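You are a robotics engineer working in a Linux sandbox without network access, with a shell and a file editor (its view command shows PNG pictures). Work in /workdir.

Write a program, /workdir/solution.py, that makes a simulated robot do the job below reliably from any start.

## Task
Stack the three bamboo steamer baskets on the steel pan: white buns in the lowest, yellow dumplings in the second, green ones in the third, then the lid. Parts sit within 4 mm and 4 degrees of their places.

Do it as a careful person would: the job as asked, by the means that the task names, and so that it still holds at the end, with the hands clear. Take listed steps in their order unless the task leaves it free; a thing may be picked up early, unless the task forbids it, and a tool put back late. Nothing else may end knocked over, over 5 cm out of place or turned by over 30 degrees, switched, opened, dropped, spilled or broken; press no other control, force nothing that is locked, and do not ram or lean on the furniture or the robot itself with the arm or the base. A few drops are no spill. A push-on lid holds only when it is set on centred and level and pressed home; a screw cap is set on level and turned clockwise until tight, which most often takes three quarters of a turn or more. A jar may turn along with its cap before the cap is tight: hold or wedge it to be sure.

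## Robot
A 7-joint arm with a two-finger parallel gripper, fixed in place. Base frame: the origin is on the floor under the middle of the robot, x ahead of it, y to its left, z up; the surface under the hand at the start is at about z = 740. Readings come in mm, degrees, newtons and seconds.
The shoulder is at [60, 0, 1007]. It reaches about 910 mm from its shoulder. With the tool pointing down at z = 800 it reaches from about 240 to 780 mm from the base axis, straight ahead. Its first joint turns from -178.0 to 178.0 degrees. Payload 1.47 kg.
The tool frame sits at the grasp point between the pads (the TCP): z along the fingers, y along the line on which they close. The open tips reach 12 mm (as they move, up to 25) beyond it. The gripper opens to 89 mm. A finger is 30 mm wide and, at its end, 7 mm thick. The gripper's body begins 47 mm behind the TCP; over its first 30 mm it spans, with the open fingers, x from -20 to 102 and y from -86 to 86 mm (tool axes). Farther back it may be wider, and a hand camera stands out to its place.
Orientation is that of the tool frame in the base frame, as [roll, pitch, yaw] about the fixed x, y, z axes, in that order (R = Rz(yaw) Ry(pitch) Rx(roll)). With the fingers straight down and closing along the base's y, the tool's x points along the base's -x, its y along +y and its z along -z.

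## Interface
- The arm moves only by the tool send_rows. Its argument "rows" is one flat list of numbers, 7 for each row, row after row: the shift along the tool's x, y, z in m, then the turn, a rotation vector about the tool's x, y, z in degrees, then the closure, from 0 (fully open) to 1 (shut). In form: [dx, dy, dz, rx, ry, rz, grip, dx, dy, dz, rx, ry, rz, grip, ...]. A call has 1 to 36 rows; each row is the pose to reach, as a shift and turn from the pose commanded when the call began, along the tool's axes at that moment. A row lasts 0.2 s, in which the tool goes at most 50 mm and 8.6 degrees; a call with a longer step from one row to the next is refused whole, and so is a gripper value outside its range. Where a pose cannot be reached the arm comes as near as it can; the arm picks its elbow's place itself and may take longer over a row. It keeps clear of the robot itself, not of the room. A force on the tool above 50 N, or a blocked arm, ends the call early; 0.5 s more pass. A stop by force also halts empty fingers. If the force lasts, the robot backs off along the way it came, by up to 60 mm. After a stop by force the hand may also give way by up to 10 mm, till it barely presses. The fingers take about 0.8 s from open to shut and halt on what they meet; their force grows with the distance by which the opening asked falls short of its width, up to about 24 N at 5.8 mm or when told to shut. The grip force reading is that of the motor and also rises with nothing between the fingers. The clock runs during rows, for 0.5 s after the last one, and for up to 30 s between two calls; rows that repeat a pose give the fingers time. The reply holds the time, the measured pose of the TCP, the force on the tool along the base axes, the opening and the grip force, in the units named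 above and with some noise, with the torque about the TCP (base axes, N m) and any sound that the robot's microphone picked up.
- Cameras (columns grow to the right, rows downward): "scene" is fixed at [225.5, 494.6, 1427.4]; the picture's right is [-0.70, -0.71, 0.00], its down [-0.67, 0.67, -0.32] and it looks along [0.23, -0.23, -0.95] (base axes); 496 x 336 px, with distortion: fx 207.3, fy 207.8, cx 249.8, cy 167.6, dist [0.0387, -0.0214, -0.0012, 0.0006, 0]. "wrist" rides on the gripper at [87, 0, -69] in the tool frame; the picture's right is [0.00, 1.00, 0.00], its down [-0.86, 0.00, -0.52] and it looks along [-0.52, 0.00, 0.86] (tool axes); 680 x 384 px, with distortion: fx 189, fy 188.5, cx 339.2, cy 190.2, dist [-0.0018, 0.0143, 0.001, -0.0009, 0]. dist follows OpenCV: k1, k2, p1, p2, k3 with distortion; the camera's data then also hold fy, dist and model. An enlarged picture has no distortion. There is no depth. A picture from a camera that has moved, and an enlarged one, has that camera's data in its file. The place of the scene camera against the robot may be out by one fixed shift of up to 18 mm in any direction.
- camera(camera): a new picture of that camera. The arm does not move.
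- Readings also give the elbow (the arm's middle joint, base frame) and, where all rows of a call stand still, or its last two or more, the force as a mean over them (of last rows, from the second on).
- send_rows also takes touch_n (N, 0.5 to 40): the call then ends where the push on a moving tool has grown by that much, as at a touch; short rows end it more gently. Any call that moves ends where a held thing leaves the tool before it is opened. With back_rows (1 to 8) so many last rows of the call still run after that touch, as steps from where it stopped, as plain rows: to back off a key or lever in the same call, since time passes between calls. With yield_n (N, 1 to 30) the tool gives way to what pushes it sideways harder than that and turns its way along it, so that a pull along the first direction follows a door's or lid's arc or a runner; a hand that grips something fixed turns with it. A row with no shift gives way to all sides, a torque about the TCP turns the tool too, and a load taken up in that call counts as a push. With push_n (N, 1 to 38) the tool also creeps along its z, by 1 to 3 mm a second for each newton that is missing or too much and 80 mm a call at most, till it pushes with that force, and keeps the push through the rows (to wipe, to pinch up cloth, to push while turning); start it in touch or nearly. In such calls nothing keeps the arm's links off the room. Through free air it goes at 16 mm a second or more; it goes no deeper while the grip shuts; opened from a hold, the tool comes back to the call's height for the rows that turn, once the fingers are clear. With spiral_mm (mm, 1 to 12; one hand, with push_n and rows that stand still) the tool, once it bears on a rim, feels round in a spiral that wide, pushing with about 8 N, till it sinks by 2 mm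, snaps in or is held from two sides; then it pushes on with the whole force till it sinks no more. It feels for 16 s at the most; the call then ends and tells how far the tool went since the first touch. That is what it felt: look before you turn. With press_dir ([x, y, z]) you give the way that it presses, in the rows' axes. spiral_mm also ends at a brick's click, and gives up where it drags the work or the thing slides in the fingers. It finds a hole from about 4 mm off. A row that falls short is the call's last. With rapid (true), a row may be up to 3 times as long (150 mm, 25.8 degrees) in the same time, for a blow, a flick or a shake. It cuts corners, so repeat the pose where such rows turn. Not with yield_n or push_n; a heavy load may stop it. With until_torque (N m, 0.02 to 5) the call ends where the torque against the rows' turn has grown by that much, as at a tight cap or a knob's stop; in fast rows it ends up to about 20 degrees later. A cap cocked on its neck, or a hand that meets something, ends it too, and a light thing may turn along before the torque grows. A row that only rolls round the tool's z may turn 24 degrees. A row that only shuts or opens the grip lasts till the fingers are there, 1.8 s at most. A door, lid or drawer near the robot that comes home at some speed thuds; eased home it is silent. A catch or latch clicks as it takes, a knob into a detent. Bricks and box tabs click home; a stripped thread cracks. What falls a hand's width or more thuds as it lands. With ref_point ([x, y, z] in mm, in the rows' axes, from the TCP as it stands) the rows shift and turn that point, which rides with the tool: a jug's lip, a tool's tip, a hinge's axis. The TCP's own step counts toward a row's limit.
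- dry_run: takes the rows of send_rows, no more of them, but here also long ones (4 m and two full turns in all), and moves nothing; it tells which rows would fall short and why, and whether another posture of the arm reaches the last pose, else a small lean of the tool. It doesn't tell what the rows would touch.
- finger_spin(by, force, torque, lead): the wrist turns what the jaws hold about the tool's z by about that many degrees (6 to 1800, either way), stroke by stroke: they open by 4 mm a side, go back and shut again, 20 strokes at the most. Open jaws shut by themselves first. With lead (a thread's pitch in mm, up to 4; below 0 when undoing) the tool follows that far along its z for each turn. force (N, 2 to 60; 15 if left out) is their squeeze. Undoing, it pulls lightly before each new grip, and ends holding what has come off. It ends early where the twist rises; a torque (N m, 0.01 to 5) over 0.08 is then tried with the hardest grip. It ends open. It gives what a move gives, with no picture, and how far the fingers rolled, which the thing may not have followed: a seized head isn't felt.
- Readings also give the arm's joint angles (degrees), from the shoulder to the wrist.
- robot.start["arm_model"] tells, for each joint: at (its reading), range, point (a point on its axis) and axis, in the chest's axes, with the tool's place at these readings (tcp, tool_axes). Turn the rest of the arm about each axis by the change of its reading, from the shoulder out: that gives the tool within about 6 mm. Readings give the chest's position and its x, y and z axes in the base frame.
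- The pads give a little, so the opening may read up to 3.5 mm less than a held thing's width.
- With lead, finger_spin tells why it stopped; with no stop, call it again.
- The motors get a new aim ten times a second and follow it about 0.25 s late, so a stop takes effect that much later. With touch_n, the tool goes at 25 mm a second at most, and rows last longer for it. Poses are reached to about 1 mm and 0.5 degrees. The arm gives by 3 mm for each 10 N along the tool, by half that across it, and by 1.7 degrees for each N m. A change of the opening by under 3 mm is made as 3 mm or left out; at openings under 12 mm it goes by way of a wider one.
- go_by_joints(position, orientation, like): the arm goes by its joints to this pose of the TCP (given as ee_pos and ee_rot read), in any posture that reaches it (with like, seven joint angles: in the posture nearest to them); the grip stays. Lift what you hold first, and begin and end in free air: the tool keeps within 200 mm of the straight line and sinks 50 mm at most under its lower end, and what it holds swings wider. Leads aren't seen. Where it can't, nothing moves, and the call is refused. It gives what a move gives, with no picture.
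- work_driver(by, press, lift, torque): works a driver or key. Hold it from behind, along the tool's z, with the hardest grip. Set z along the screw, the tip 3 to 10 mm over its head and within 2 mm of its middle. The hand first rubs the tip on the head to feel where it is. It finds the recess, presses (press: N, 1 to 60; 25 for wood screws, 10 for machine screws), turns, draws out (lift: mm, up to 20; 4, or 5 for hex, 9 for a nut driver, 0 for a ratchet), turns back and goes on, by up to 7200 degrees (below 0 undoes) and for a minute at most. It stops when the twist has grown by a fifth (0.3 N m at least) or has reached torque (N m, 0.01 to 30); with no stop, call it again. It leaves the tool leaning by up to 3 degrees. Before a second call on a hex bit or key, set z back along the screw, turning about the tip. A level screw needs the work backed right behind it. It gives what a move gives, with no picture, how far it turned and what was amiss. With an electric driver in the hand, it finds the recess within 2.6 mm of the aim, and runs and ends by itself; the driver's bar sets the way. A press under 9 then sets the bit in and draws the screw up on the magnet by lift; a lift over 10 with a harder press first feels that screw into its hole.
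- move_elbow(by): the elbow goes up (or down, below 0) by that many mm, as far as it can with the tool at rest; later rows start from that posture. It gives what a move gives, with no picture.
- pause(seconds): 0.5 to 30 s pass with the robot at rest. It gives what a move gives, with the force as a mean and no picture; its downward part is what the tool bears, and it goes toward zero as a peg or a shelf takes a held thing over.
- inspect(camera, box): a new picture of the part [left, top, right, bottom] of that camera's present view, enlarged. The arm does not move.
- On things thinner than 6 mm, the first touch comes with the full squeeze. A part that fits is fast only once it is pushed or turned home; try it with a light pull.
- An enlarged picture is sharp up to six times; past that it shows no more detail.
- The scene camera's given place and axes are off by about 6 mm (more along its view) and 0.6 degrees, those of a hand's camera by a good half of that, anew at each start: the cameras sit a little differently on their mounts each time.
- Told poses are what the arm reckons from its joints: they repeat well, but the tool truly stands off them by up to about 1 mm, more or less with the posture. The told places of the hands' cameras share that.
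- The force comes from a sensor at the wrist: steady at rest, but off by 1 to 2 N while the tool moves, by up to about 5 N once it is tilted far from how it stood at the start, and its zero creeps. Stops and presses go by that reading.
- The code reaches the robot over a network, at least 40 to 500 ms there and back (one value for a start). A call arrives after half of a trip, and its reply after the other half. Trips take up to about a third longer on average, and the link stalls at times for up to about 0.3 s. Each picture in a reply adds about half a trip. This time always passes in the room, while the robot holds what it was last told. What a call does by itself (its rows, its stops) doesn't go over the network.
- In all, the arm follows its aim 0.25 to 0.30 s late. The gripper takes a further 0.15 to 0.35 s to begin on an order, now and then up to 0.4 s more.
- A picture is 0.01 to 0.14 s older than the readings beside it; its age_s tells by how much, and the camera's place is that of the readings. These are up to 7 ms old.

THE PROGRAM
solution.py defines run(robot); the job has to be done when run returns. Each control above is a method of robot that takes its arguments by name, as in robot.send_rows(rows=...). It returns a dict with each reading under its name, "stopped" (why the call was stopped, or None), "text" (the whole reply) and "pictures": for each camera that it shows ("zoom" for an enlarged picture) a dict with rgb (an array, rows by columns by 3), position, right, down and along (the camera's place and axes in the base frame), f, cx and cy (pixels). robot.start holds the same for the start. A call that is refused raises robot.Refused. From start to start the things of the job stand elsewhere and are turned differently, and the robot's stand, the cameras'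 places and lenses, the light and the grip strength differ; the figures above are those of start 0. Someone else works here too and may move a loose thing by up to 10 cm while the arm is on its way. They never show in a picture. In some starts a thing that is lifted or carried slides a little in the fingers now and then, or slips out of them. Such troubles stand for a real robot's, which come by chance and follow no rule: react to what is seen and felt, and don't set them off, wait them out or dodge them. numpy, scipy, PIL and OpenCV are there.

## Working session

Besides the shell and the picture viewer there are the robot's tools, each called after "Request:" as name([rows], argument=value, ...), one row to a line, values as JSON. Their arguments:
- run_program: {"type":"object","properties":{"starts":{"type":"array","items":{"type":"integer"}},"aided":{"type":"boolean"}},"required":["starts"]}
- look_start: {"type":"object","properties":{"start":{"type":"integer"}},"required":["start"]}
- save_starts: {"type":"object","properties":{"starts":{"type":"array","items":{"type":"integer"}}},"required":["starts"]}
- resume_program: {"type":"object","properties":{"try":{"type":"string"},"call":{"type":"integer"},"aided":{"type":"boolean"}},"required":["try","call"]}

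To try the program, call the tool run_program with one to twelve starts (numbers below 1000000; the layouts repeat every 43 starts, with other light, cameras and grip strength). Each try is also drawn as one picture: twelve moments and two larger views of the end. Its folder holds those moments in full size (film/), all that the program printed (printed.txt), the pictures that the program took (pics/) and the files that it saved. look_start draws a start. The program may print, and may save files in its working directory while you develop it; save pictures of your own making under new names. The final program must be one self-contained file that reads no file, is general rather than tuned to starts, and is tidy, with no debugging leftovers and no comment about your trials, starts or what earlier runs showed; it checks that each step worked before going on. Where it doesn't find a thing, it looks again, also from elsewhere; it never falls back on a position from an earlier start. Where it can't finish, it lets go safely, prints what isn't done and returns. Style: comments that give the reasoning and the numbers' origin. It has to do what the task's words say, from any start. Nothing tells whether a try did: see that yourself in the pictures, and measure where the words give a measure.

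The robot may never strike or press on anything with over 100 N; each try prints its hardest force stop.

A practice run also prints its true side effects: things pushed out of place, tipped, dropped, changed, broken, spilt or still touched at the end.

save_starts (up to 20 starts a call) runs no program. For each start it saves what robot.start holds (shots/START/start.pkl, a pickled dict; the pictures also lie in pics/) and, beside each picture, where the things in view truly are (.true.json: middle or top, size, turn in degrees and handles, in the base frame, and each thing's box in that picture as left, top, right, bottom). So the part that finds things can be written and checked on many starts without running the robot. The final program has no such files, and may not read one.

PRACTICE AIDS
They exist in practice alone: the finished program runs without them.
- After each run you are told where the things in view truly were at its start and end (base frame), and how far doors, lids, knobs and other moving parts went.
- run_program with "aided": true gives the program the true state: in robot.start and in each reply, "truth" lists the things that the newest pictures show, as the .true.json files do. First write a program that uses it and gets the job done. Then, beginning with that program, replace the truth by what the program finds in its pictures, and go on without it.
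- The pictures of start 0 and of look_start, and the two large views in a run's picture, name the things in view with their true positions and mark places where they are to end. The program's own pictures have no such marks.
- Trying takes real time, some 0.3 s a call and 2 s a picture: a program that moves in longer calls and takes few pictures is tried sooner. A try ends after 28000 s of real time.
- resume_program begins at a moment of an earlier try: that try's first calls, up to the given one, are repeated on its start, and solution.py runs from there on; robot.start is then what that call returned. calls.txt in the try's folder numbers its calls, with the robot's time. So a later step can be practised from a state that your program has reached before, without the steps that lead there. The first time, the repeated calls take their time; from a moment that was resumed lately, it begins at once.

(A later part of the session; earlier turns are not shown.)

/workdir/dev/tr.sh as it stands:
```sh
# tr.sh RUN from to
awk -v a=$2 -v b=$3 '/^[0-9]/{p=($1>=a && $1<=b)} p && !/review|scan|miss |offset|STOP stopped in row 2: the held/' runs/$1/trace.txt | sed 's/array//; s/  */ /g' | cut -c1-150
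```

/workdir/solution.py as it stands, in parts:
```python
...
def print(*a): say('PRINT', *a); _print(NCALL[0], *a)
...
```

```bash
cd /workdir && cat -n src/e_job.py | sed -n 331,660p; cat dev/mk.sh; cat dev/dbg.py
```

```text
   331	        for _ in range(3):
   332	            self.set_out(self.overlook, OPEN)
   333	            view = self.view(self.rim(), 125, past_stack=False)
   334	            if kind not in FOODS:
   335	                for at in find(view, kind, self.seat(kind)[:3, 3], 20):
   336	                    at = raised(fit(view, kind, at, RAISED, (4, 2.5)), -self.height_error)
   337	                    self.room.on_top = [Thing(kind, with_heading(view, kind, at))]
   338	                    return
   339	            offset = self.stack_offset(view)
   340	            if offset is not None:
   341	                self.shift_stack(offset)
   342	                top = self.room.stack[-1]
   343	                self.height_error = (fit(view, top.kind, top.at, RAISED, (4, 2.5)) - top.at)[2, 3]
   344	                self.room.on_top = self.contents(view, kind) if kind in FOODS else []
   345	                return
   346	            self.recover_stack()
   347	        raise Trouble("the top of the stack does not show clearly")
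   348	
   349	    def contents(self, view, kind):
   350	        """The food in the top basket, upright or not."""
   351	        seat = self.seat(kind)
   352	        things = [Thing(kind, at) for at in find(view, kind, seat[:3, 3], 45) if apart(at, seat) < 55]
   353	        for spot in patches(view, kind, seat[:3, 3], 45):
   354	            if apart(pose(*spot), seat) < 55 and all(np.linalg.norm((spot - t.middle())[:2]) > 18 for t in things):
   355	                things += filter(None, [self.examine(kind, spot)])
   356	        return things
   357	
   358	    def miss(self, thing, place):
   359	        """How far a thing is from a place, as a share of the 4 mm and 4 degrees allowed."""
   360	        kind, seat = thing.kind, self.seat(thing.kind)
   361	        own = pose(*kind.spread * unit(place), place + 90 * (kind is GREEN))
   362	        # It has to sit right both on the part under it and over the pan.
   363	        aside = max(apart(thing.at, pose(*part.at[:3, 3], yaw_of(seat)) @ own)
   364	                    for part in (self.room.stack[0], self.room.stack[-1]))
   365	        turn = abs(wrap(yaw_of(thing.at) - yaw_of(seat @ own), kind.period)) if kind.period else 0
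   366	        return max(aside, abs(thing.at[2, 3] - seat[2, 3]), turn) / 4
   367	
   368	    def do_step(self, kind):
   369	        """Bring things of a kind to the stack, and put right those that sit badly, until all its places are filled."""
   370	        tries, self.tried, self.dismissed, self.deeper = len(kind.places) + self.SPARE_TRIES, [], [], 0.0
   371	        for attempt in range(tries + 1):
   372	            try:
   373	                self.review(kind)
   374	                # Until the tries run short, a margin is kept for the camera's error and for what goes on a basket.
   375	                allowed = 1 if attempt >= tries - 3 else 0.6 if kind is BASKET else 0.8
   376	                free = [p for p in kind.places if all(self.miss(thing, p) > allowed for thing in self.room.on_top)]
   377	                astray = [t for t in self.room.on_top if all(self.miss(t, p) > allowed for p in kind.places)]
   378	                if not free:
   379	                    if kind not in FOODS:
   380	                        part = self.room.on_top.pop()
   381	                        self.room.stack.append(Thing(kind, pose(*part.at[:2, 3], self.seat(kind)[2, 3], yaw_of(part.at))))
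   382	                    self.room.on_top = []
   383	                    return
   384	                if attempt < tries:
   385	                    self.bring(max(astray, key=Thing.toppled) if astray else self.fetch(kind), free)
   386	            except Again as why:
   387	                print(f"{kind.name}: {why}; trying again")
   388	                self.let_go()
   389	        raise Trouble(f"the {kind.name} does not get into its place")
   390	
   391	    # ------------------------------------------------ taking and putting
   392	
   393	    def staging(self, kind, hands):
   394	        """Where the hand waits before it goes down. A basket or the lid would hide the stack, so it stays back."""
   395	        if kind in FOODS:
   396	            return raised(hands, BASKET.height - BASKET_FLOOR + self.HOVER)
   397	        back = np.broadcast_to(np.eye(4), hands.shape).copy()
   398	        back[..., :3, 3] = -50 * unit(yaw_of(hands)) + (0, 0, NEST + self.HOVER)
   399	        return back @ hands
   400	
   401	    def towards_tray(self, kind):
   402	        """The level direction from the stack to the tray, in the frame of a seat."""
   403	        return unit(heading_of(moved(np.linalg.inv(self.seat(kind)), self.middle_of(TRAY)[None])[0]))
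   404	
   405	    def putting_costs(self, kind, places, ways, without=None):
   406	        """The settings at these places, and the cost of each setting (rows) in each way of holding (columns)."""
   407	        own, cost = settings(kind, places)
   408	        if kind in FOODS and len(places) > 1:
   409	            # The far side is filled first, so that no piece is carried over those already set.
   410	            cost = cost + 0.05 * (kind.spread + own[:, :3, 3] @ self.towards_tray(kind))
   411	        hands = (self.seat(kind) @ own)[:, None] @ ways
   412	        via = self.staging(kind, hands)
   413	        over = raised(hands, max((via - hands)[..., 2, 3].max(), self.retreat(kind)))
   414	        return own, cost[:, None] + self.room.awkwardness(hands, kind.width + kind.slack[-1], (via, over), without)
   415	
   416	    def retreat(self, kind):
   417	        """How far the open hand has to rise to be clear of a thing on the stack."""
   418	        return (BASKET.height - BASKET_FLOOR if kind in FOODS else kind.height) - kind.tips + 7
   419	
   420	    def repeats(self, hands):
   421	        """A cost for grips like those already made in this step."""
   422	        return sum(8 * (np.linalg.norm((hands - earlier) @ (80, 0, 0, 1), axis=-1) < 15) for earlier in self.tried)
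   423	
   424	    def upright_grip(self, thing, places):
   425	        """The grip that suits both where a thing stands and the places, if any, that it may go to."""
   426	        kind, room = thing.kind, self.room
   427	        ways, cost = grips(kind)
   428	        # In a basket there is little room, so the hand may come down off centre and draw the food in as it closes.
   429	        cramped = kind in FOODS and room.holder(thing.at) is not None
   430	        yaw, aside = every([0] if kind.period else np.arange(0, 360, 15), (-3, -1.5, 0, 1.5, 3) if cramped else [0])
   431	        approaches = (pose(yaw=yaw) @ pose(y=aside))[:, None] @ ways
   432	        hands = thing.at @ approaches
   433	        lift = (BASKET.height - BASKET_FLOOR if cramped else kind.height) - kind.tips + self.HOVER
   434	        cost = cost + (aside[:, None] / 1.5) ** 2 + self.repeats(hands)
   435	        if places:
   436	            cost += self.putting_costs(kind, places, ways, thing)[1].min(0)
   437	        total = np.array([cost + room.awkwardness(hands, kind.width + slack, [raised(hands, lift)], thing) + 1.5 * i
   438	                          for i, slack in enumerate(kind.slack)])
   439	        opening, turn, way = np.unravel_index(total.argmin(), total.shape)
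   440	        return Grip(thing, total.min(), approaches[turn, way], ways[way], kind.width, kind.slack[opening], lift)
   441	
   442	    def best_grip(self, thing, places=()):
   443	        """The usual grip for a thing that stands free. For food that is toppled or hemmed in, any that there is room for."""
   444	        options = [] if thing.toppled() else [self.upright_grip(thing, places)]
   445	        if options and not (thing.kind in FOODS and self.room.blocked(options[0])):
   446	            return options[0]
   447	        floor = self.room.floor(pose(*thing.middle()))
   448	        for hands, width, cost in rescue_grips(thing):
   449	            for i, slack in enumerate(thing.kind.slack):
   450	                total = cost + self.room.leaning_costs(hands, width + slack, floor, thing) + self.repeats(hands) + 1.5 * i
   451	                way = np.linalg.inv(thing.at) @ hands[total.argmin()]
   452	                options.append(Grip(thing, total.min(), way, way, width, slack, 60, rescue=True))
   453	        return min(options, key=lambda grip: grip.cost)
   454	
   455	    def bring(self, thing, places):
   456	        """Move a thing to one of these places. If it is toppled or hemmed in, deal with that instead."""
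   457	        room = self.room
   458	        if thing.kind is GREEN and self.deeper and not thing.toppled():
   459	            # One has been dropped, and from above the edge of its foot can pass for its crest.
   460	            closer = self.examine(GREEN, thing.middle())
   461	            thing.at = closer.at if closer and closer.toppled() else thing.at
   462	        grip = self.best_grip(thing, places)
   463	        if thing.kind in FOODS and room.blocked(grip):
   464	            neighbours = [other for other in room.loose + room.on_top
   465	                          if other.kind in FOODS and 0 < np.linalg.norm(other.middle() - thing.middle()) < 70]
   466	            others = [other for other in map(self.best_grip, neighbours) if not room.blocked(other)]
   467	            grip = min(others or [grip], key=lambda other: other.cost)
   468	            # If no neighbour can be lifted out of the way either, a grip that all but fits is tried every other time.
   469	            self.loosened = room.blocked(grip, 1 if self.loosened else 0)
   470	            if self.loosened:
   471	                return self.loosen([thing] + neighbours)
   472	        if not grip.cost < 150:
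   473	            raise Trouble(f"there is no way to grip the {thing.kind.name}")
   474	        self.take(grip)
   475	        if grip.thing is thing and not grip.rescue:
   476	            self.put(places)
   477	        else:
   478	            print(f"Standing a {grip.thing.kind.name} on a free spot first.")
   479	            self.set_aside()
   480	
   481	    def loosen(self, things):
   482	        """Of pieces that hem each other in, draw the one that can get freest away, with a light touch on its top."""
   483	        room, arm = self.room, self.arm
   484	        shifts = np.vstack([far * unit(np.arange(0, 360, 15)) for far in (8, 16, 24)])
   485	        gains = []
   486	        for thing in things:
   487	            plan = moved(thing.at, BODIES[thing.kind]) * (1, 1, 0) + (0, 0, room.floor(thing.at) + 12)
   488	            gains.append(room.clearance(plan + shifts[:, None], thing) - room.clearance(plan[None], thing))
   489	        which, way = np.unravel_index(np.argmax(gains), np.shape(gains))
   490	        thing, shift = things[which], shifts[way]
   491	        print(f"Drawing a {thing.kind.name} into the open.")
   492	        body = moved(thing.at, BODIES[thing.kind])
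   493	        top = body[body[:, 2] > body[:, 2].max() - 1].mean(0)
   494	        yaw, ahead = every(np.arange(0, 360, 15), (0, 3, 6))
   495	        hands = pose(*(top + ahead[:, None] * unit(heading_of(shift))).T, yaw) @ pose(z=tip_length(0))
   496	        cost = ahead + sum(room.awkwardness(at, 0, [raised(at, 60)], thing) for at in (hands, pose(*shift) @ hands))
   497	        if not cost.min() < 300:
   498	            raise Trouble(f"the {thing.kind.name} cannot be got at")
   499	        self.set_out(raised(hands[cost.argmin()], 60), 0)
   500	        room.forget(thing)
   501	        arm.feel_down(hands[cost.argmin()], 4)
   502	        arm.drag(shift)
   503	        arm.rise(60)
   504	
   505	    def take(self, grip):
   506	        thing, kind, arm = grip.thing, grip.thing.kind, self.arm
   507	        hand = thing.at @ grip.approach
   508	        self.tried.append(hand)
   509	        if grip.rescue:
   510	            # Whatever comes of this grip, it will have to be looked at anew.
   511	            self.room.forget(thing)
   512	        self.set_out(raised(hand, grip.lift), grip.width + grip.slack)
   513	        if thing in self.room.loose:
   514	            # A last look, from the posture of the grip: someone may have moved it while the arm was on its way.
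   515	            at = refind(self.view(thing.middle(), kind.radius + 25), kind, thing.at)
   516	            if at is None or apart(at, thing.at) > 6 or abs(wrap(yaw_of(at) - yaw_of(thing.at))) > 8:
   517	                raise Again("it is no longer where it was")
   518	            hand = at @ grip.approach
   519	            self.travel(raised(hand, grip.lift))
   520	        if arm.feel_down(hand, self.deeper) > 2.5:
   521	            raise Again("the fingers met something on the way down")
   522	        if kind in FOODS:
   523	            gripped = arm.pinch(kind.hold + grip.width - kind.width, kind.squeeze)
   524	        else:
   525	            arm.grip(kind.hold)
   526	            gripped = abs(arm.gap - kind.width) < 3.5
   527	        if not gripped:
   528	            arm.grip(grip.width + kind.slack[-1])
   529	            raise Again("the fingers did not close on it")
   530	        self.room.forget(thing)
   531	        # The fingers centre the thing between them; in the other directions it stays where it was.
   532	        drift = (np.linalg.inv(arm.measured) @ hand)[:3, 3] * (1, 0, 1)
   533	        self.held, self.origin, self.width = Thing(kind, pose(*drift) @ np.linalg.inv(grip.way)), arm.at, grip.width
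   534	
   535	    def free_spots(self):
   536	        """Frames on open ground, and a cost that tells how freely the hand can lean either way along their x axes."""
   537	        room = self.room
   538	        spots, cost = room.open_spots(self.middle_of(TRAY))
   539	        tall = [thing.at for thing in room.loose + room.stack if thing.kind in (PAN, BASKET, LID)]
   540	        cost += (np.maximum(180 - np.min([apart(spots, at) for at in tall], 0), 0) / 10
   541	                 + np.abs(apart(spots, pose(*self.arm.shoulder)) - 520) / 60
   542	                 + 100 * np.array([not room.may_hold_food(spot[:3, 3]) for spot in spots])
   543	                 # The tray is preferred, since its rim stops what rolls.
   544	                 + 5 * (spots[:, 2, 3] == COUNTER))
   545	        which, twist = every(np.argsort(cost)[:24], np.arange(-120, 121, 30))
   546	        frames, cost = spots[which] @ pose(yaw=twist), cost[which]
   547	        for lean in (-30, 30):
   548	            cost += np.minimum(room.leaning_costs(frames @ pose(z=16, lean=lean) @ pose(z=18), 54, frames[:, 2, 3]), 20)
   549	        return frames, cost
   550	
   551	    def set_aside(self):
   552	        """Put the held food on a free spot, as nearly upright as the grip allows."""
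   553	        gap, (frames, cost), options = self.width + self.held.kind.slack[-1], self.free_spots(), []
   554	        for lean in LEANS:
   555	            turned = Thing(self.held.kind, pose(lean=lean) @ self.held.at)
   556	            foot = moved(turned.at, BODIES[turned.kind])[:, 2].min()
   557	            # It is let go just over the floor, or from as much higher as the fingertips need.
   558	            drop = max(1, foot - moved(pose(lean=lean), hand_points(gap)[0])[:, 2].min() + 2.5)
   559	            hands = frames @ pose(*-turned.middle()[:2], drop - foot, 0, lean)
   560	            total = cost + self.room.leaning_costs(hands, gap, frames[:, 2, 3]) + tilt_cost(tilt_of(turned.at)) + drop / 2
   561	            options.append((total.min(), hands[total.argmin()]))
   562	        total, hand = min(options, key=lambda option: option[0])
   563	        if not total < 200:
   564	            raise Again("there is no free spot for it")
   565	        self.travel(raised(hand, 45))
   566	        self.arm.feel_down(hand)
   567	        self.release()
   568	        self.scan(np.r_[hand[:2, 3], COUNTER], True)
   569	
   570	    def check_hold(self):
   571	        """Tell if the thing is in the hand as it was gripped, and measure how a basket or the lid hangs in it."""
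   572	        kind, hand = self.held.kind, self.arm.measured
   573	        at = hand @ self.held.at
   574	        view = self.eyes.view(Thing(kind, at).middle() if kind in FOODS else None, 50)
   575	        if not (has_colour(view, Thing(kind, at)) if kind in FOODS else abs(self.arm.gap - kind.width) < 3.5):
   576	            self.deeper = 1.0
   577	            # Unless the robot felt it go, food may only sit askew. Then the fingers must not open in mid air.
   578	            if kind in FOODS and not self.arm.reply["stopped"]:
   579	                return False
   580	            self.held = None
   581	            raise Again("it is not in the fingers")
   582	        # A tilt is hard to see from here, so it is assumed only if a plain shift does not explain the picture.
   583	        for free, least in () if kind in FOODS else ((SLID, 0.8), (SWUNG, 0.65)):
   584	            fits = [fit(view, kind, raised(at, -slid), free, frame=hand) for slid in (0, 4, 8)]
   585	            shares = [agreement(view, kind, now) for now in fits]
   586	            if max(shares) > least:
   587	                self.held.at = np.linalg.inv(hand) @ fits[np.argmax(shares)]
   588	                break
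   589	        return True
   590	
   591	    def put(self, places):
   592	        """Set the held thing down in the best of these places."""
   593	        kind, arm = self.held.kind, self.arm
   594	        for _ in range(4):
   595	            own, cost = self.putting_costs(kind, places, np.linalg.inv(self.held.at)[None])
   596	            if not cost.min() < 150:
   597	                raise Again("its place cannot be reached in this grip")
   598	            place = self.seat(kind) @ own[cost.argmin()]
   599	            planned = place @ np.linalg.inv(self.held.at)
   600	            self.travel(self.staging(kind, planned))
   601	            in_hand = self.check_hold()
   602	            offset = self.stack_offset(self.view(self.rim(), 95, past_stack=False))
   603	            if offset is None:
   604	                raise Again("the stack is no longer where it was")
   605	            # A small offset is the arm's own in this posture. A larger one means that the stack has moved.
   606	            if np.linalg.norm(offset) > 3:
   607	                self.shift_stack(offset)
   608	            hand = pose(*offset) @ place @ np.linalg.inv(self.held.at)
   609	            if apart(hand, planned) < 6:
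   610	                break
   611	        arm.follow([arm.line(raised(hand, self.staging(kind, hand)[2, 3] - hand[2, 3]))], 15)
   612	        # Food is let go just over the slats. A basket or the lid goes down until it bears.
   613	        if arm.feel_down(hand, 0 if kind in FOODS else 3) > 14:
   614	            raise Again("it met something on the way down")
   615	        self.room.on_top.append(Thing(kind, arm.measured @ self.held.at))
   616	        self.release()
   617	        if not in_hand:
   618	            raise Again("it did not show in the fingers")
   619	
   620	    def release(self):
   621	        kind, self.held = self.held.kind, None
   622	        self.arm.grip(self.width + kind.slack[-1])
   623	        self.arm.rise(self.retreat(kind))
   624	
   625	    def let_go(self):
   626	        """Get the hand empty and free: what it holds goes back to where it was taken from."""
   627	        try:
   628	            if self.held:
   629	                self.check_hold()
   630	                self.travel(raised(self.origin, 60))
   631	                self.arm.feel_down(self.origin)
   632	        except Again as why:
   633	            print(f"Putting it back: {why}")
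   634	        with suppress(Again):
   635	            if self.held:
   636	                thing = Thing(self.held.kind, self.arm.measured @ self.held.at)
   637	                if thing.at[2, 3] < COUNTER + 10 and not thing.toppled():
   638	                    self.room.add(thing)
   639	                self.release()
   640	            else:
   641	                self.arm.rise(50)
   642	
   643	
   644	def run(robot):
   645	    job = Job(robot)
   646	    try:
   647	        job.build()
   648	        print("Done: the steamer is stacked and closed.")
   649	    except (Trouble, Again, robot.Refused) as why:
   650	        print(f"Stopped: {why}. Not done: {', '.join(kind.name for kind in job.steps)}.")
   651	        with suppress(robot.Refused):
   652	            job.let_go()
#!/bin/sh
cd /workdir; cat src/a_base.py src/b_vision.py src/c_arm.py src/d_plan.py src/e_job.py > solution.py
[ "$1" = final ] || cat dev/dbg.py >> solution.py
python3 -c "import ast;ast.parse(open('solution.py').read())" && wc -l solution.py


# ---- development only
import pickle, time, traceback
np.set_printoptions(precision=1, suppress=True, linewidth=200)
NAMES = {PAN: 'pan', BASKET: 'basket', LID: 'lid', BUN: 'bun', YELLOW: 'open', GREEN: 'cres', TRAY: 'tray'}
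LOG = []; JOINTS = []; TRUTH = [None]; NCALL = [0]; TRACE = []
class Proxy:
    def __init__(s, r): s._r = r; s.start = r.start; s.Refused = r.Refused; TRUTH[0] = r.start.get('truth')
    def __getattr__(s, n):
        f = getattr(s._r, n)
        def g(**k):
            r = f(**k); NCALL[0] += 1
            if r.get('truth') is not None: TRUTH[0] = r['truth']; watch(r['truth'])
            if 'joint angles' in r: JOINTS.append((NCALL[0], *r['joint angles'], *r['ee_pos']))
            if r.get('stopped') and 'as much as' not in r['stopped']: say('STOP', r['stopped'], r.get('force'), r.get('finger_gap'))
            if n == 'send_rows' and any(w in r['text'] for w in ('short', 'sound', 'heard', 'thud')): say('TEXT', r['text'].replace('\n', ' | ')[:600])
            return r
        return g
SEEN = []
def watch(T):
    j = JOB[0]
    for t in T:
        if not any(n in t['name'] for n in NAMES.values()): continue
        c = np.array(t['centre'])
        if j and j.held and NAMES[j.held.kind] in t['name'] and np.linalg.norm(c - moved(j.arm.measured @ j.held.at, np.array([[0, 0, j.held.kind.height / 2]]))[0]) < 40: continue
        if j and j.held and NAMES[j.held.kind] in t['name'] and c[2] > 775 and np.linalg.norm(c[:2] - j.room.stack[0].at[:2, 3]) > 200: continue
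        if any(u['name'] == t['name'] and np.linalg.norm(c - u['centre']) < 4 and abs(u['tilt'] - t['tilt']) < 5 for u in SEEN): continue
        SEEN.append(t)
        if NCALL[0] > 3 and not (j.held and NAMES[j.held.kind] in t['name']) and (not j.room.stack or t['tilt'] > 2 or np.linalg.norm(c[:2] - j.room.stack[0].at[:2, 3]) > 45 or 'pan' in t['name']): say('NEW', t['name'], t['centre'], 'yaw', t['yaw'], 'tilt', t['tilt'])
def say(*a): TRACE.append(' '.join(str(x) for x in (NCALL[0],) + a))
def err(kind, at):
    T = [t for t in TRUTH[0] or [] if NAMES[kind] in t['name']]
    if not T: return ''
    c = moved(at, np.array([[0, 0, kind.height / 2]]))[0]
    t = min(T, key=lambda t: np.linalg.norm(c - t['centre']))
    return 'err %s yaw %.1f tilt %.1f/%s' % (c - t['centre'], wrap(yaw_of(at) - t['yaw'], kind.period) if kind.period else 0, tilt_of(at), t['tilt'])
def hook(cls, name, before=None, after=None):
    f = getattr(cls, name)
    def g(s, *a, **k):
        if before: before(s, *a, **k)
        r = f(s, *a, **k)
        if after: after(s, r, *a, **k)
        return r
    setattr(cls, name, g)
def rel(s, t):
    k = t.kind; p = min(k.places, key=lambda p: s.miss(t, p)); q = numbers(np.linalg.inv(s.seat(k) @ pose(*k.spread * unit(p), p)) @ t.at)
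    return 'rad %.1f tan %.1f dz %.1f turn %.1f pan %.1f' % (*q[:3], wrap(q[3] - 90 * (k is GREEN), k.period) if k.period else 0, apart(s.seat(k), s.room.stack[0].at))
hook(Job, 'stack_offset', after=lambda s, r, v: say('  offset', r, 'raised', (fit(v, s.room.stack[-1].kind, s.room.stack[-1].at, RAISED) - s.room.stack[-1].at)[:3, 3]) if s.held else None)
def hn(arm): q = numbers(arm.measured); return '%s tw %.0f st %.0f' % (q, arm.twist(arm.measured), arm.stretch(arm.measured))
hook(Eyes, 'view', after=lambda s, v, *a, **k: LOG.append(dict(call=NCALL[0], pic=v.picture, hand=s.arm.measured, gap=s.arm.gap, cast=s.cast, mount=s.mount, rigid=True, truth=TRUTH[0], args=a, held=JOB[0].held and (NAMES[JOB[0].held.kind], JOB[0].held.at), who=[f.name for f in traceback.extract_stack()[-6:-2]])))
hook(Eyes, 'calibrate', after=lambda s, r, si, d: say('cal', [len(x[2]) for x in si], 'miss %.2f' % r, numbers(np.linalg.inv(s.told_mount) @ s.mount).round(2).tolist(), 'cast', (s.cast * 100)))
hook(Job, 'scan', after=lambda s, r, p, f: say('scan', p, [(NAMES[t.kind], *t.at[:2, 3].round().astype(int).tolist()) for t in s.room.loose]))
hook(Job, 'fetch', after=lambda s, t, k: say('fetch', NAMES[k], numbers(t.at)[:4], err(k, t.at)))
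hook(Job, 'review', after=lambda s, r, k: say('review', NAMES[k], 'top', err(s.room.stack[-1].kind, s.room.stack[-1].at), *['\n     miss %s %.1f %s %s' % (NAMES[k], 4 * min(s.miss(t, p) for p in k.places), rel(s, t), err(k, t.at)) for t in s.room.on_top]))
hook(Arm, 'pinch', after=lambda s, r, g, f: say('  pinch', r, 'asked %.1f' % s.asked_gap, s.gap, s.reply['grasp_force']))
hook(Job, 'check_hold', after=lambda s, r: say('hold', s.arm.gap, s.arm.reply['grasp_force'], err(s.held.kind, s.arm.measured @ s.held.at)))
hook(Arm, 'feel_down', after=lambda s, r, g, f=0: say('  down short %.1f' % r, 'touch' if s.reply['stopped'] else '', s.reply['force'], hn(s), 'xy %.1f' % apart(s.measured, g)))
hook(Job, 'examine', after=lambda s, t, k, p: say('examine', p, t and (t.middle(), err(k, t.at))))
hook(Job, 'take', before=lambda s, g: say('grip cost %.1f' % g.cost, 'BLOCKED' * bool(s.room.blocked(g))), after=lambda s, r, g: say('took', NAMES[g.thing.kind], hn(s.arm), 'gap', s.arm.gap, 'F', s.arm.reply['grasp_force'], 'width %.1f' % g.width))
hook(Arm, 'go_home', after=lambda s, r: say('HOME', s.reply['joint angles'], s.reply['ee_pos']))
hook(Job, 'release', before=lambda s: say('  release tilt %.0f' % tilt_of(s.arm.measured @ s.held.at), err(s.held.kind, s.arm.measured @ s.held.at)) if traceback.extract_stack()[-3].name == 'set_aside' else None)
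JOB = [None]
hook(Job, 'build', before=lambda s: JOB.__setitem__(0, s))
_run = run; _print = print
def print(*a): say('PRINT', *a); _print(NCALL[0], *a)
def run(robot):
    t0 = time.time(); c0 = time.process_time()
    try: _run(Proxy(robot))
    except Exception: print(traceback.format_exc())
    finally:
        _print('calls', NCALL[0], 'pics', len(LOG), 'real %.0f cpu %.0f' % (time.time() - t0, time.process_time() - c0))
        open('trace.txt', 'w').write('\n'.join(TRACE) + '\n'); pickle.dump(LOG, open('log.pkl', 'wb')); np.save('joints.npy', np.array(JOINTS))
```

```bash
cd /workdir && for d in runs/*; do if [ -f $d/trace.txt ] && ! grep -q "e25\|e28\|DROP" $d/solution.py; then grep -E "STOP stopped in row [0-9]+: the held thing left" $d/trace.txt | awk -v d=$d '{g=$NF; if (g<7 || ($5+0)!=2) print d, $0}' | sed 's/the held thing left the tool; the commanded pose is now the measured one//' ; fi; done | cut -c1-120 | tail -70
```

```text
runs/051_start26 121 STOP stopped in row 5:  [-0.2, -0.4, 0.3] 42.4
runs/051_start26 156 STOP stopped in row 2:  [0.2, -0.5, -0.2] 41.6
runs/051_start26 306 STOP stopped in row 2:  [0.3, -0.2, 0.1] 31.2
runs/051_start27 120 STOP stopped in row 2:  [0.0, 0.0, -0.6] 42.0
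runs/051_start28 116 STOP stopped in row 2:  [0.2, 0.1, 0.6] 42.5
runs/051_start30 115 STOP stopped in row 2:  [0.6, -0.3, -0.2] 42.2
runs/051_start31 115 STOP stopped in row 2:  [0.3, -0.2, -0.2] 42.2
runs/051_start31 186 STOP stopped in row 2:  [-0.3, 0.0, 0.1] 31.4
runs/051_start32 62 STOP stopped in row 2:  [-0.1, -0.1, -0.1] 41.9
runs/051_start32 70 STOP stopped in row 2:  [0.0, -0.3, -0.1] 41.9
runs/051_start32 99 STOP stopped in row 2:  [0.0, -0.3, 0.0] 42.4
runs/051_start34 63 STOP stopped in row 2:  [-0.5, 0.6, 0.0] 42.4
runs/051_start34 93 STOP stopped in row 2:  [-0.2, 0.3, -0.1] 43.2
runs/051_start34 227 STOP stopped in row 2:  [-0.6, 0.3, -0.2] 32.0
runs/051_start34 277 STOP stopped in row 2:  [-0.1, 0.0, -0.2] 27.3
runs/051_start35 63 STOP stopped in row 2:  [-0.1, 0.4, -0.7] 42.0
runs/051_start35 92 STOP stopped in row 2:  [0.1, 0.4, -0.2] 42.3
runs/051_start35 100 STOP stopped in row 2:  [-0.2, 0.3, -0.4] 42.0
runs/051_start35 212 STOP stopped in row 2:  [-0.4, 0.9, -0.3] 32.0
runs/051_start37 202 STOP stopped in row 2:  [-0.3, 0.3, -0.2] 31.6
runs/051_start37 273 STOP stopped in row 2:  [0.0, 0.3, -0.3] 34.8
runs/055_start16 108 STOP stopped in row 2:  [0.4, 0.0, -0.1] 49.2
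runs/055_start2 130 STOP stopped in row 2:  [0.3, 0.3, 0.0] 41.6
runs/055_start38 62 STOP stopped in row 2:  [0.0, -0.1, -0.2] 42.0
runs/055_start40 135 STOP stopped in row 2:  [0.2, -0.3, 0.2] 41.2
runs/055_start7 59 STOP stopped in row 2:  [-0.1, -0.2, -0.1] 42.4
runs/058_start38 107 STOP stopped in row 2:  [-0.2, -0.4, -0.2] 41.2
runs/058_start38 150 STOP stopped in row 2:  [-0.1, -0.3, 0.2] 51.6
runs/058_start39 76 STOP stopped in row 2:  [0.0, 0.1, 0.7] 51.6
runs/058_start39 106 STOP stopped in row 2:  [0.3, 0.4, 0.0] 42.0
runs/058_start39 114 STOP stopped in row 2:  [0.3, 0.5, 0.3] 42.0
runs/058_start39 151 STOP stopped in row 2:  [0.4, 0.4, 0.3] 42.0
runs/058_start39 215 STOP stopped in row 2:  [0.3, 0.3, 0.1] 31.6
runs/058_start43 122 STOP stopped in row 2:  [0.0, -0.1, -0.2] 42.2
runs/058_start43 130 STOP stopped in row 2:  [-0.1, -0.2, 0.1] 44.5
runs/058_start43 131 STOP stopped in row 2:  [0.0, -0.1, -0.2] 41.5
runs/058_start44 95 STOP stopped in row 22:  [0.1, 0.3, 0.0] 42.4
runs/058_start44 139 STOP stopped in row 1:  [-0.3, 0.1, 0.6] 40.9
runs/058_start44 175 STOP stopped in row 2:  [-0.1, 0.3, 0.4] 46.0
runs/058_start44 226 STOP stopped in row 2:  [-0.3, 0.2, 0.5] 31.5
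runs/058_start44 248 STOP stopped in row 2:  [-0.1, 0.2, 0.2] 31.9
runs/058_start45 136 STOP stopped in row 2:  [-0.3, -0.2, -0.1] 42.1
runs/058_start46 126 STOP stopped in row 2:  [0.4, -0.1, -0.5] 41.4
runs/058_start46 190 STOP stopped in row 2:  [0.4, 0.0, -0.2] 31.8
runs/058_start47 77 STOP stopped in row 2:  [-0.2, 0.3, -0.4] 42.1
runs/058_start47 251 STOP stopped in row 2:  [-0.5, 0.8, -0.1] 31.2
runs/058_start48 188 STOP stopped in row 2:  [0.7, -0.1, -0.8] 31.2
runs/058_start48 233 STOP stopped in row 2:  [0.4, -0.3, -1.2] 32.0
runs/066_start58 95 STOP stopped in row 2:  [0.1, 0.2, -0.6] 42.5
runs/066_start58 125 STOP stopped in row 2:  [0.1, 0.1, -0.1] 42.0
runs/066_start58 133 STOP stopped in row 2:  [0.2, 0.3, 0.0] 42.0
runs/066_start59 115 STOP stopped in row 2:  [-0.3, 0.2, 0.0] 41.5
runs/066_start59 155 STOP stopped in row 31:  [-0.3, 0.2, 0.8] 42.0
runs/066_start59 194 STOP stopped in row 2:  [-0.1, 0.6, 0.2] 31.6
runs/066_start59 373 STOP stopped in row 6:  [-0.3, 0.3, -0.3] 0.0
runs/066_start60 91 STOP stopped in row 2:  [-0.2, 0.1, -0.1] 42.0
runs/066_start60 137 STOP stopped in row 30:  [-0.1, 0.0, 0.9] 42.3
runs/066_start60 162 STOP stopped in row 2:  [-0.3, -0.1, 0.1] 42.0
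runs/066_start60 238 STOP stopped in row 2:  [0.0, 0.1, 0.0] 41.1
runs/066_start61 69 STOP stopped in row 2:  [-0.1, 0.1, 0.2] 42.5
runs/066_start61 239 STOP stopped in row 2:  [0.0, 0.1, 0.2] 32.0
runs/066_start63 117 STOP stopped in row 2:  [0.0, 0.0, 0.2] 41.1
runs/066_start64 109 STOP stopped in row 2:  [0.2, 0.3, -0.4] 42.5
runs/066_start64 117 STOP stopped in row 2:  [0.0, 0.3, -0.1] 50.4
runs/066_start65 65 STOP stopped in row 2:  [0.1, -0.5, -0.3] 42.4
runs/066_start65 73 STOP stopped in row 2:  [0.2, -0.3, 0.2] 42.4
runs/066_start65 104 STOP stopped in row 2:  [0.5, -0.2, -0.1] 42.4
runs/066_start66 100 STOP stopped in row 2:  [-0.3, 0.1, -0.4] 42.5
runs/066_start66 130 STOP stopped in row 2:  [-0.6, 0.1, -0.4] 42.5
runs/066_start66 138 STOP stopped in row 2:  [-0.5, 0.2, -0.4] 42.2
```

```bash
cd /workdir && sh dev/tr.sh 066_start59 360 400 | cut -c1-200; cat dev/e25.py; cat dev/e28.py
```

```text
367 fetch lid [381. 366.1 740. 136.9] err [-1. 1.1 0.5] yaw -0.1 tilt 0.0/0
367 grip cost 0.6 
371 down short -0.0 [-0.2, 0.2, -0.5] [378.5 364.5 799. 32. 7. 0.1] tw -17 st 381 xy 0.6
372 took lid [378.5 364.5 799.2 31.9 7. 0.2] tw -17 st 381 gap 25.5 F 27.6 width 26.0
373 STOP stopped in row 6: the held thing left the tool; the commanded pose is now the measured one [-0.3, 0.3, -0.3] 0.0
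373 PRINT lid: stopped in row 6: the held thing left the tool; the commanded pose is now the measured one; trying again
374 PRINT Putting it back: it is not in the fingers
385 fetch lid [377.6 370.5 740. 131.9] err [-0.4 0.5 0.5] yaw 0.9 tilt 0.0/0
385 grip cost 0.6 
389 down short -1.3 [0.1, 0.1, 0.1] [375.4 369.6 797.7 12. 6.7 -0.2] tw -38 st 389 xy 0.5
390 took lid [375.5 369.6 797.9 12. 6.7 -0.2] tw -38 st 389 gap 25.5 F 28.5 width 26.0
392 hold 25.5 27.5 err [-0.2 0.5 0.5] yaw 1.4 tilt 0.3/1
395 down short 0.1 touch [-0.6, 0.1, 0.1] [522.2 488.9 991.2 53.3 6.7 -0.1] tw 7 st 610 xy 0.8
399 PRINT Done: the steamer is stacked and closed.

# experiment: the first put of each kind of food drops it tilted over a chosen place
_put = Job.put; DROPPED = []
def put(s, places):
    kind = s.held.kind
    if kind not in FOODS or DROPPED.count(kind) >= 1 or len(s.room.on_top) != WHEN(s, kind): return _put(s, places)
    DROPPED.append(kind); arm = s.arm
    rng = np.random.default_rng(int(abs(s.robot.start['ee_pos'][0]) * 10) + FOODS.index(kind))
    where = rng.integers(3)
    if where == 2: spot = s.rim() + 15 * unit(rng.uniform(0, 360)); up = 35
    elif where == 0: spot = s.origin[:3, 3] * (1, 1, 0) + (0, 0, 744); up = 75
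    else:
        spots, cost = s.room.open_spots(s.room.stack[0].at[:3, 3] / 2 + s.middle_of(TRAY) / 2); cost += 100 * (spots[:, 2, 3] > COUNTER)
        spot = spots[cost.argmin(), :3, 3]; up = 75
    lean, roll = (rng.uniform(45, 65), 0) if kind is not GREEN else (rng.uniform(0, 20), rng.choice([-1, 1]) * rng.uniform(42, 50))
    lean += numbers(s.origin)[4] * (kind is not GREEN)
    h = pose(yaw=arm.heading(pose(*spot)) + rng.uniform(-20, 20), lean=min(lean, 58), roll=roll); h[:3, 3] = spot + (0, 0, up + 10 * (kind is GREEN)) - h[:3, :3] @ s.held.at[:3, 3]
    if not np.isfinite(s.room.leaning_costs(h[None], 50, 740)[0]):
        for dy in (20, -20, 40, -40, 60, -60, 90, -90, 120, -120):
            g = pose(*spot) @ pose(yaw=dy) @ pose(*-spot) @ h
            if np.isfinite(s.room.leaning_costs(g[None], 50, 740)[0]): h = g; break
        else: return _put(s, places)
    say('DROP', kind.name, ('tray', 'counter', 'basket')[where], spot)
    s.travel(h); s.held = None; s.deeper = 1.0; arm.grip(70); arm.rise(30)
    raise Again('dropped on purpose')
def WHEN(s, kind): return (int(abs(s.robot.start['ee_pos'][1]) * 10) + FOODS.index(kind)) % 3
Job.put = put

# experiment: the first put of each kind of food drops it tilted over a chosen place
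_put = Job.put; DROPPED = []
def put(s, places):
    kind = s.held.kind
    if kind not in FOODS or DROPPED.count(kind) >= 1 or len(s.room.on_top) != WHEN(s, kind): return _put(s, places)
    DROPPED.append(kind); arm = s.arm
    rng = np.random.default_rng(int(abs(s.robot.start['ee_pos'][0]) * 10) + FOODS.index(kind))
    where = rng.integers(3) * 0 + 2
    if where == 2: spot = s.rim() + 15 * unit(rng.uniform(0, 360)); up = 35
    elif where == 0: spot = s.origin[:3, 3] * (1, 1, 0) + (0, 0, 744); up = 75
    else:
        spots, cost = s.room.open_spots(s.room.stack[0].at[:3, 3] / 2 + s.middle_of(TRAY) / 2); cost += 100 * (spots[:, 2, 3] > COUNTER)
        spot = spots[cost.argmin(), :3, 3]; up = 75
    lean, roll = (rng.uniform(45, 65), 0) if kind is not GREEN else (rng.uniform(0, 20), rng.choice([-1, 1]) * rng.uniform(42, 50))
    lean += numbers(s.origin)[4] * (kind is not GREEN)
    h = pose(yaw=arm.heading(pose(*spot)) + rng.uniform(-20, 20), lean=min(lean, 58), roll=roll); h[:3, 3] = spot + (0, 0, up + 10 * (kind is GREEN)) - h[:3, :3] @ s.held.at[:3, 3]
    if not np.isfinite(s.room.leaning_costs(h[None], 50, 740)[0]):
        for dy in (20, -20, 40, -40, 60, -60, 90, -90, 120, -120):
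            g = pose(*spot) @ pose(yaw=dy) @ pose(*-spot) @ h
            if np.isfinite(s.room.leaning_costs(g[None], 50, 740)[0]): h = g; break
        else: return _put(s, places)
    say('DROP', kind.name, ('tray', 'counter', 'basket')[where], spot)
    s.travel(h); s.held = None; s.deeper = 1.0; arm.grip(70); arm.rise(30)
    raise Again('dropped on purpose')
def WHEN(s, kind): return (int(abs(s.robot.start['ee_pos'][1]) * 10) + FOODS.index(kind)) % 3
Job.put = put
```

```bash
cd /workdir && sh dev/mk.sh final && (python3 -m pyflakes solution.py; python3 -m pycodestyle --max-line-length=120 solution.py) 2>&1 | head; awk 'length>120 {print FILENAME": "FNR": "length}' src/*.py; python3 - <<'E'
import re
s=open('/workdir/solution.py').read()
names=set(re.findall(r'^\s*def (\w+)',s,re.M))|set(re.findall(r'\b([A-Z][A-Z_]{2,})\b',s))|set(re.findall(r'self\.(\w+)',s))
for n in sorted(names):
    if len(re.findall(r'\b'+n+r'\b',s))<2: print('once',n)
E
```

```text
1780 solution.py
python3.13: No module named pyflakes
python3.13: No module named pycodestyle
src/a_base.py: 221: 121
src/b_vision.py: 274: 132
src/d_plan.py: 65: 121
src/d_plan.py: 78: 125
src/e_job.py: 186: 121
src/e_job.py: 218: 125
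src/e_job.py: 257: 121
src/e_job.py: 381: 122
src/e_job.py: 443: 125
src/e_job.py: 450: 122
src/e_job.py: 560: 122
once BORDER_CONSTANT
once BORDER_REPLICATE
once CC_STAT_AREA
once MORPH_OPEN
```

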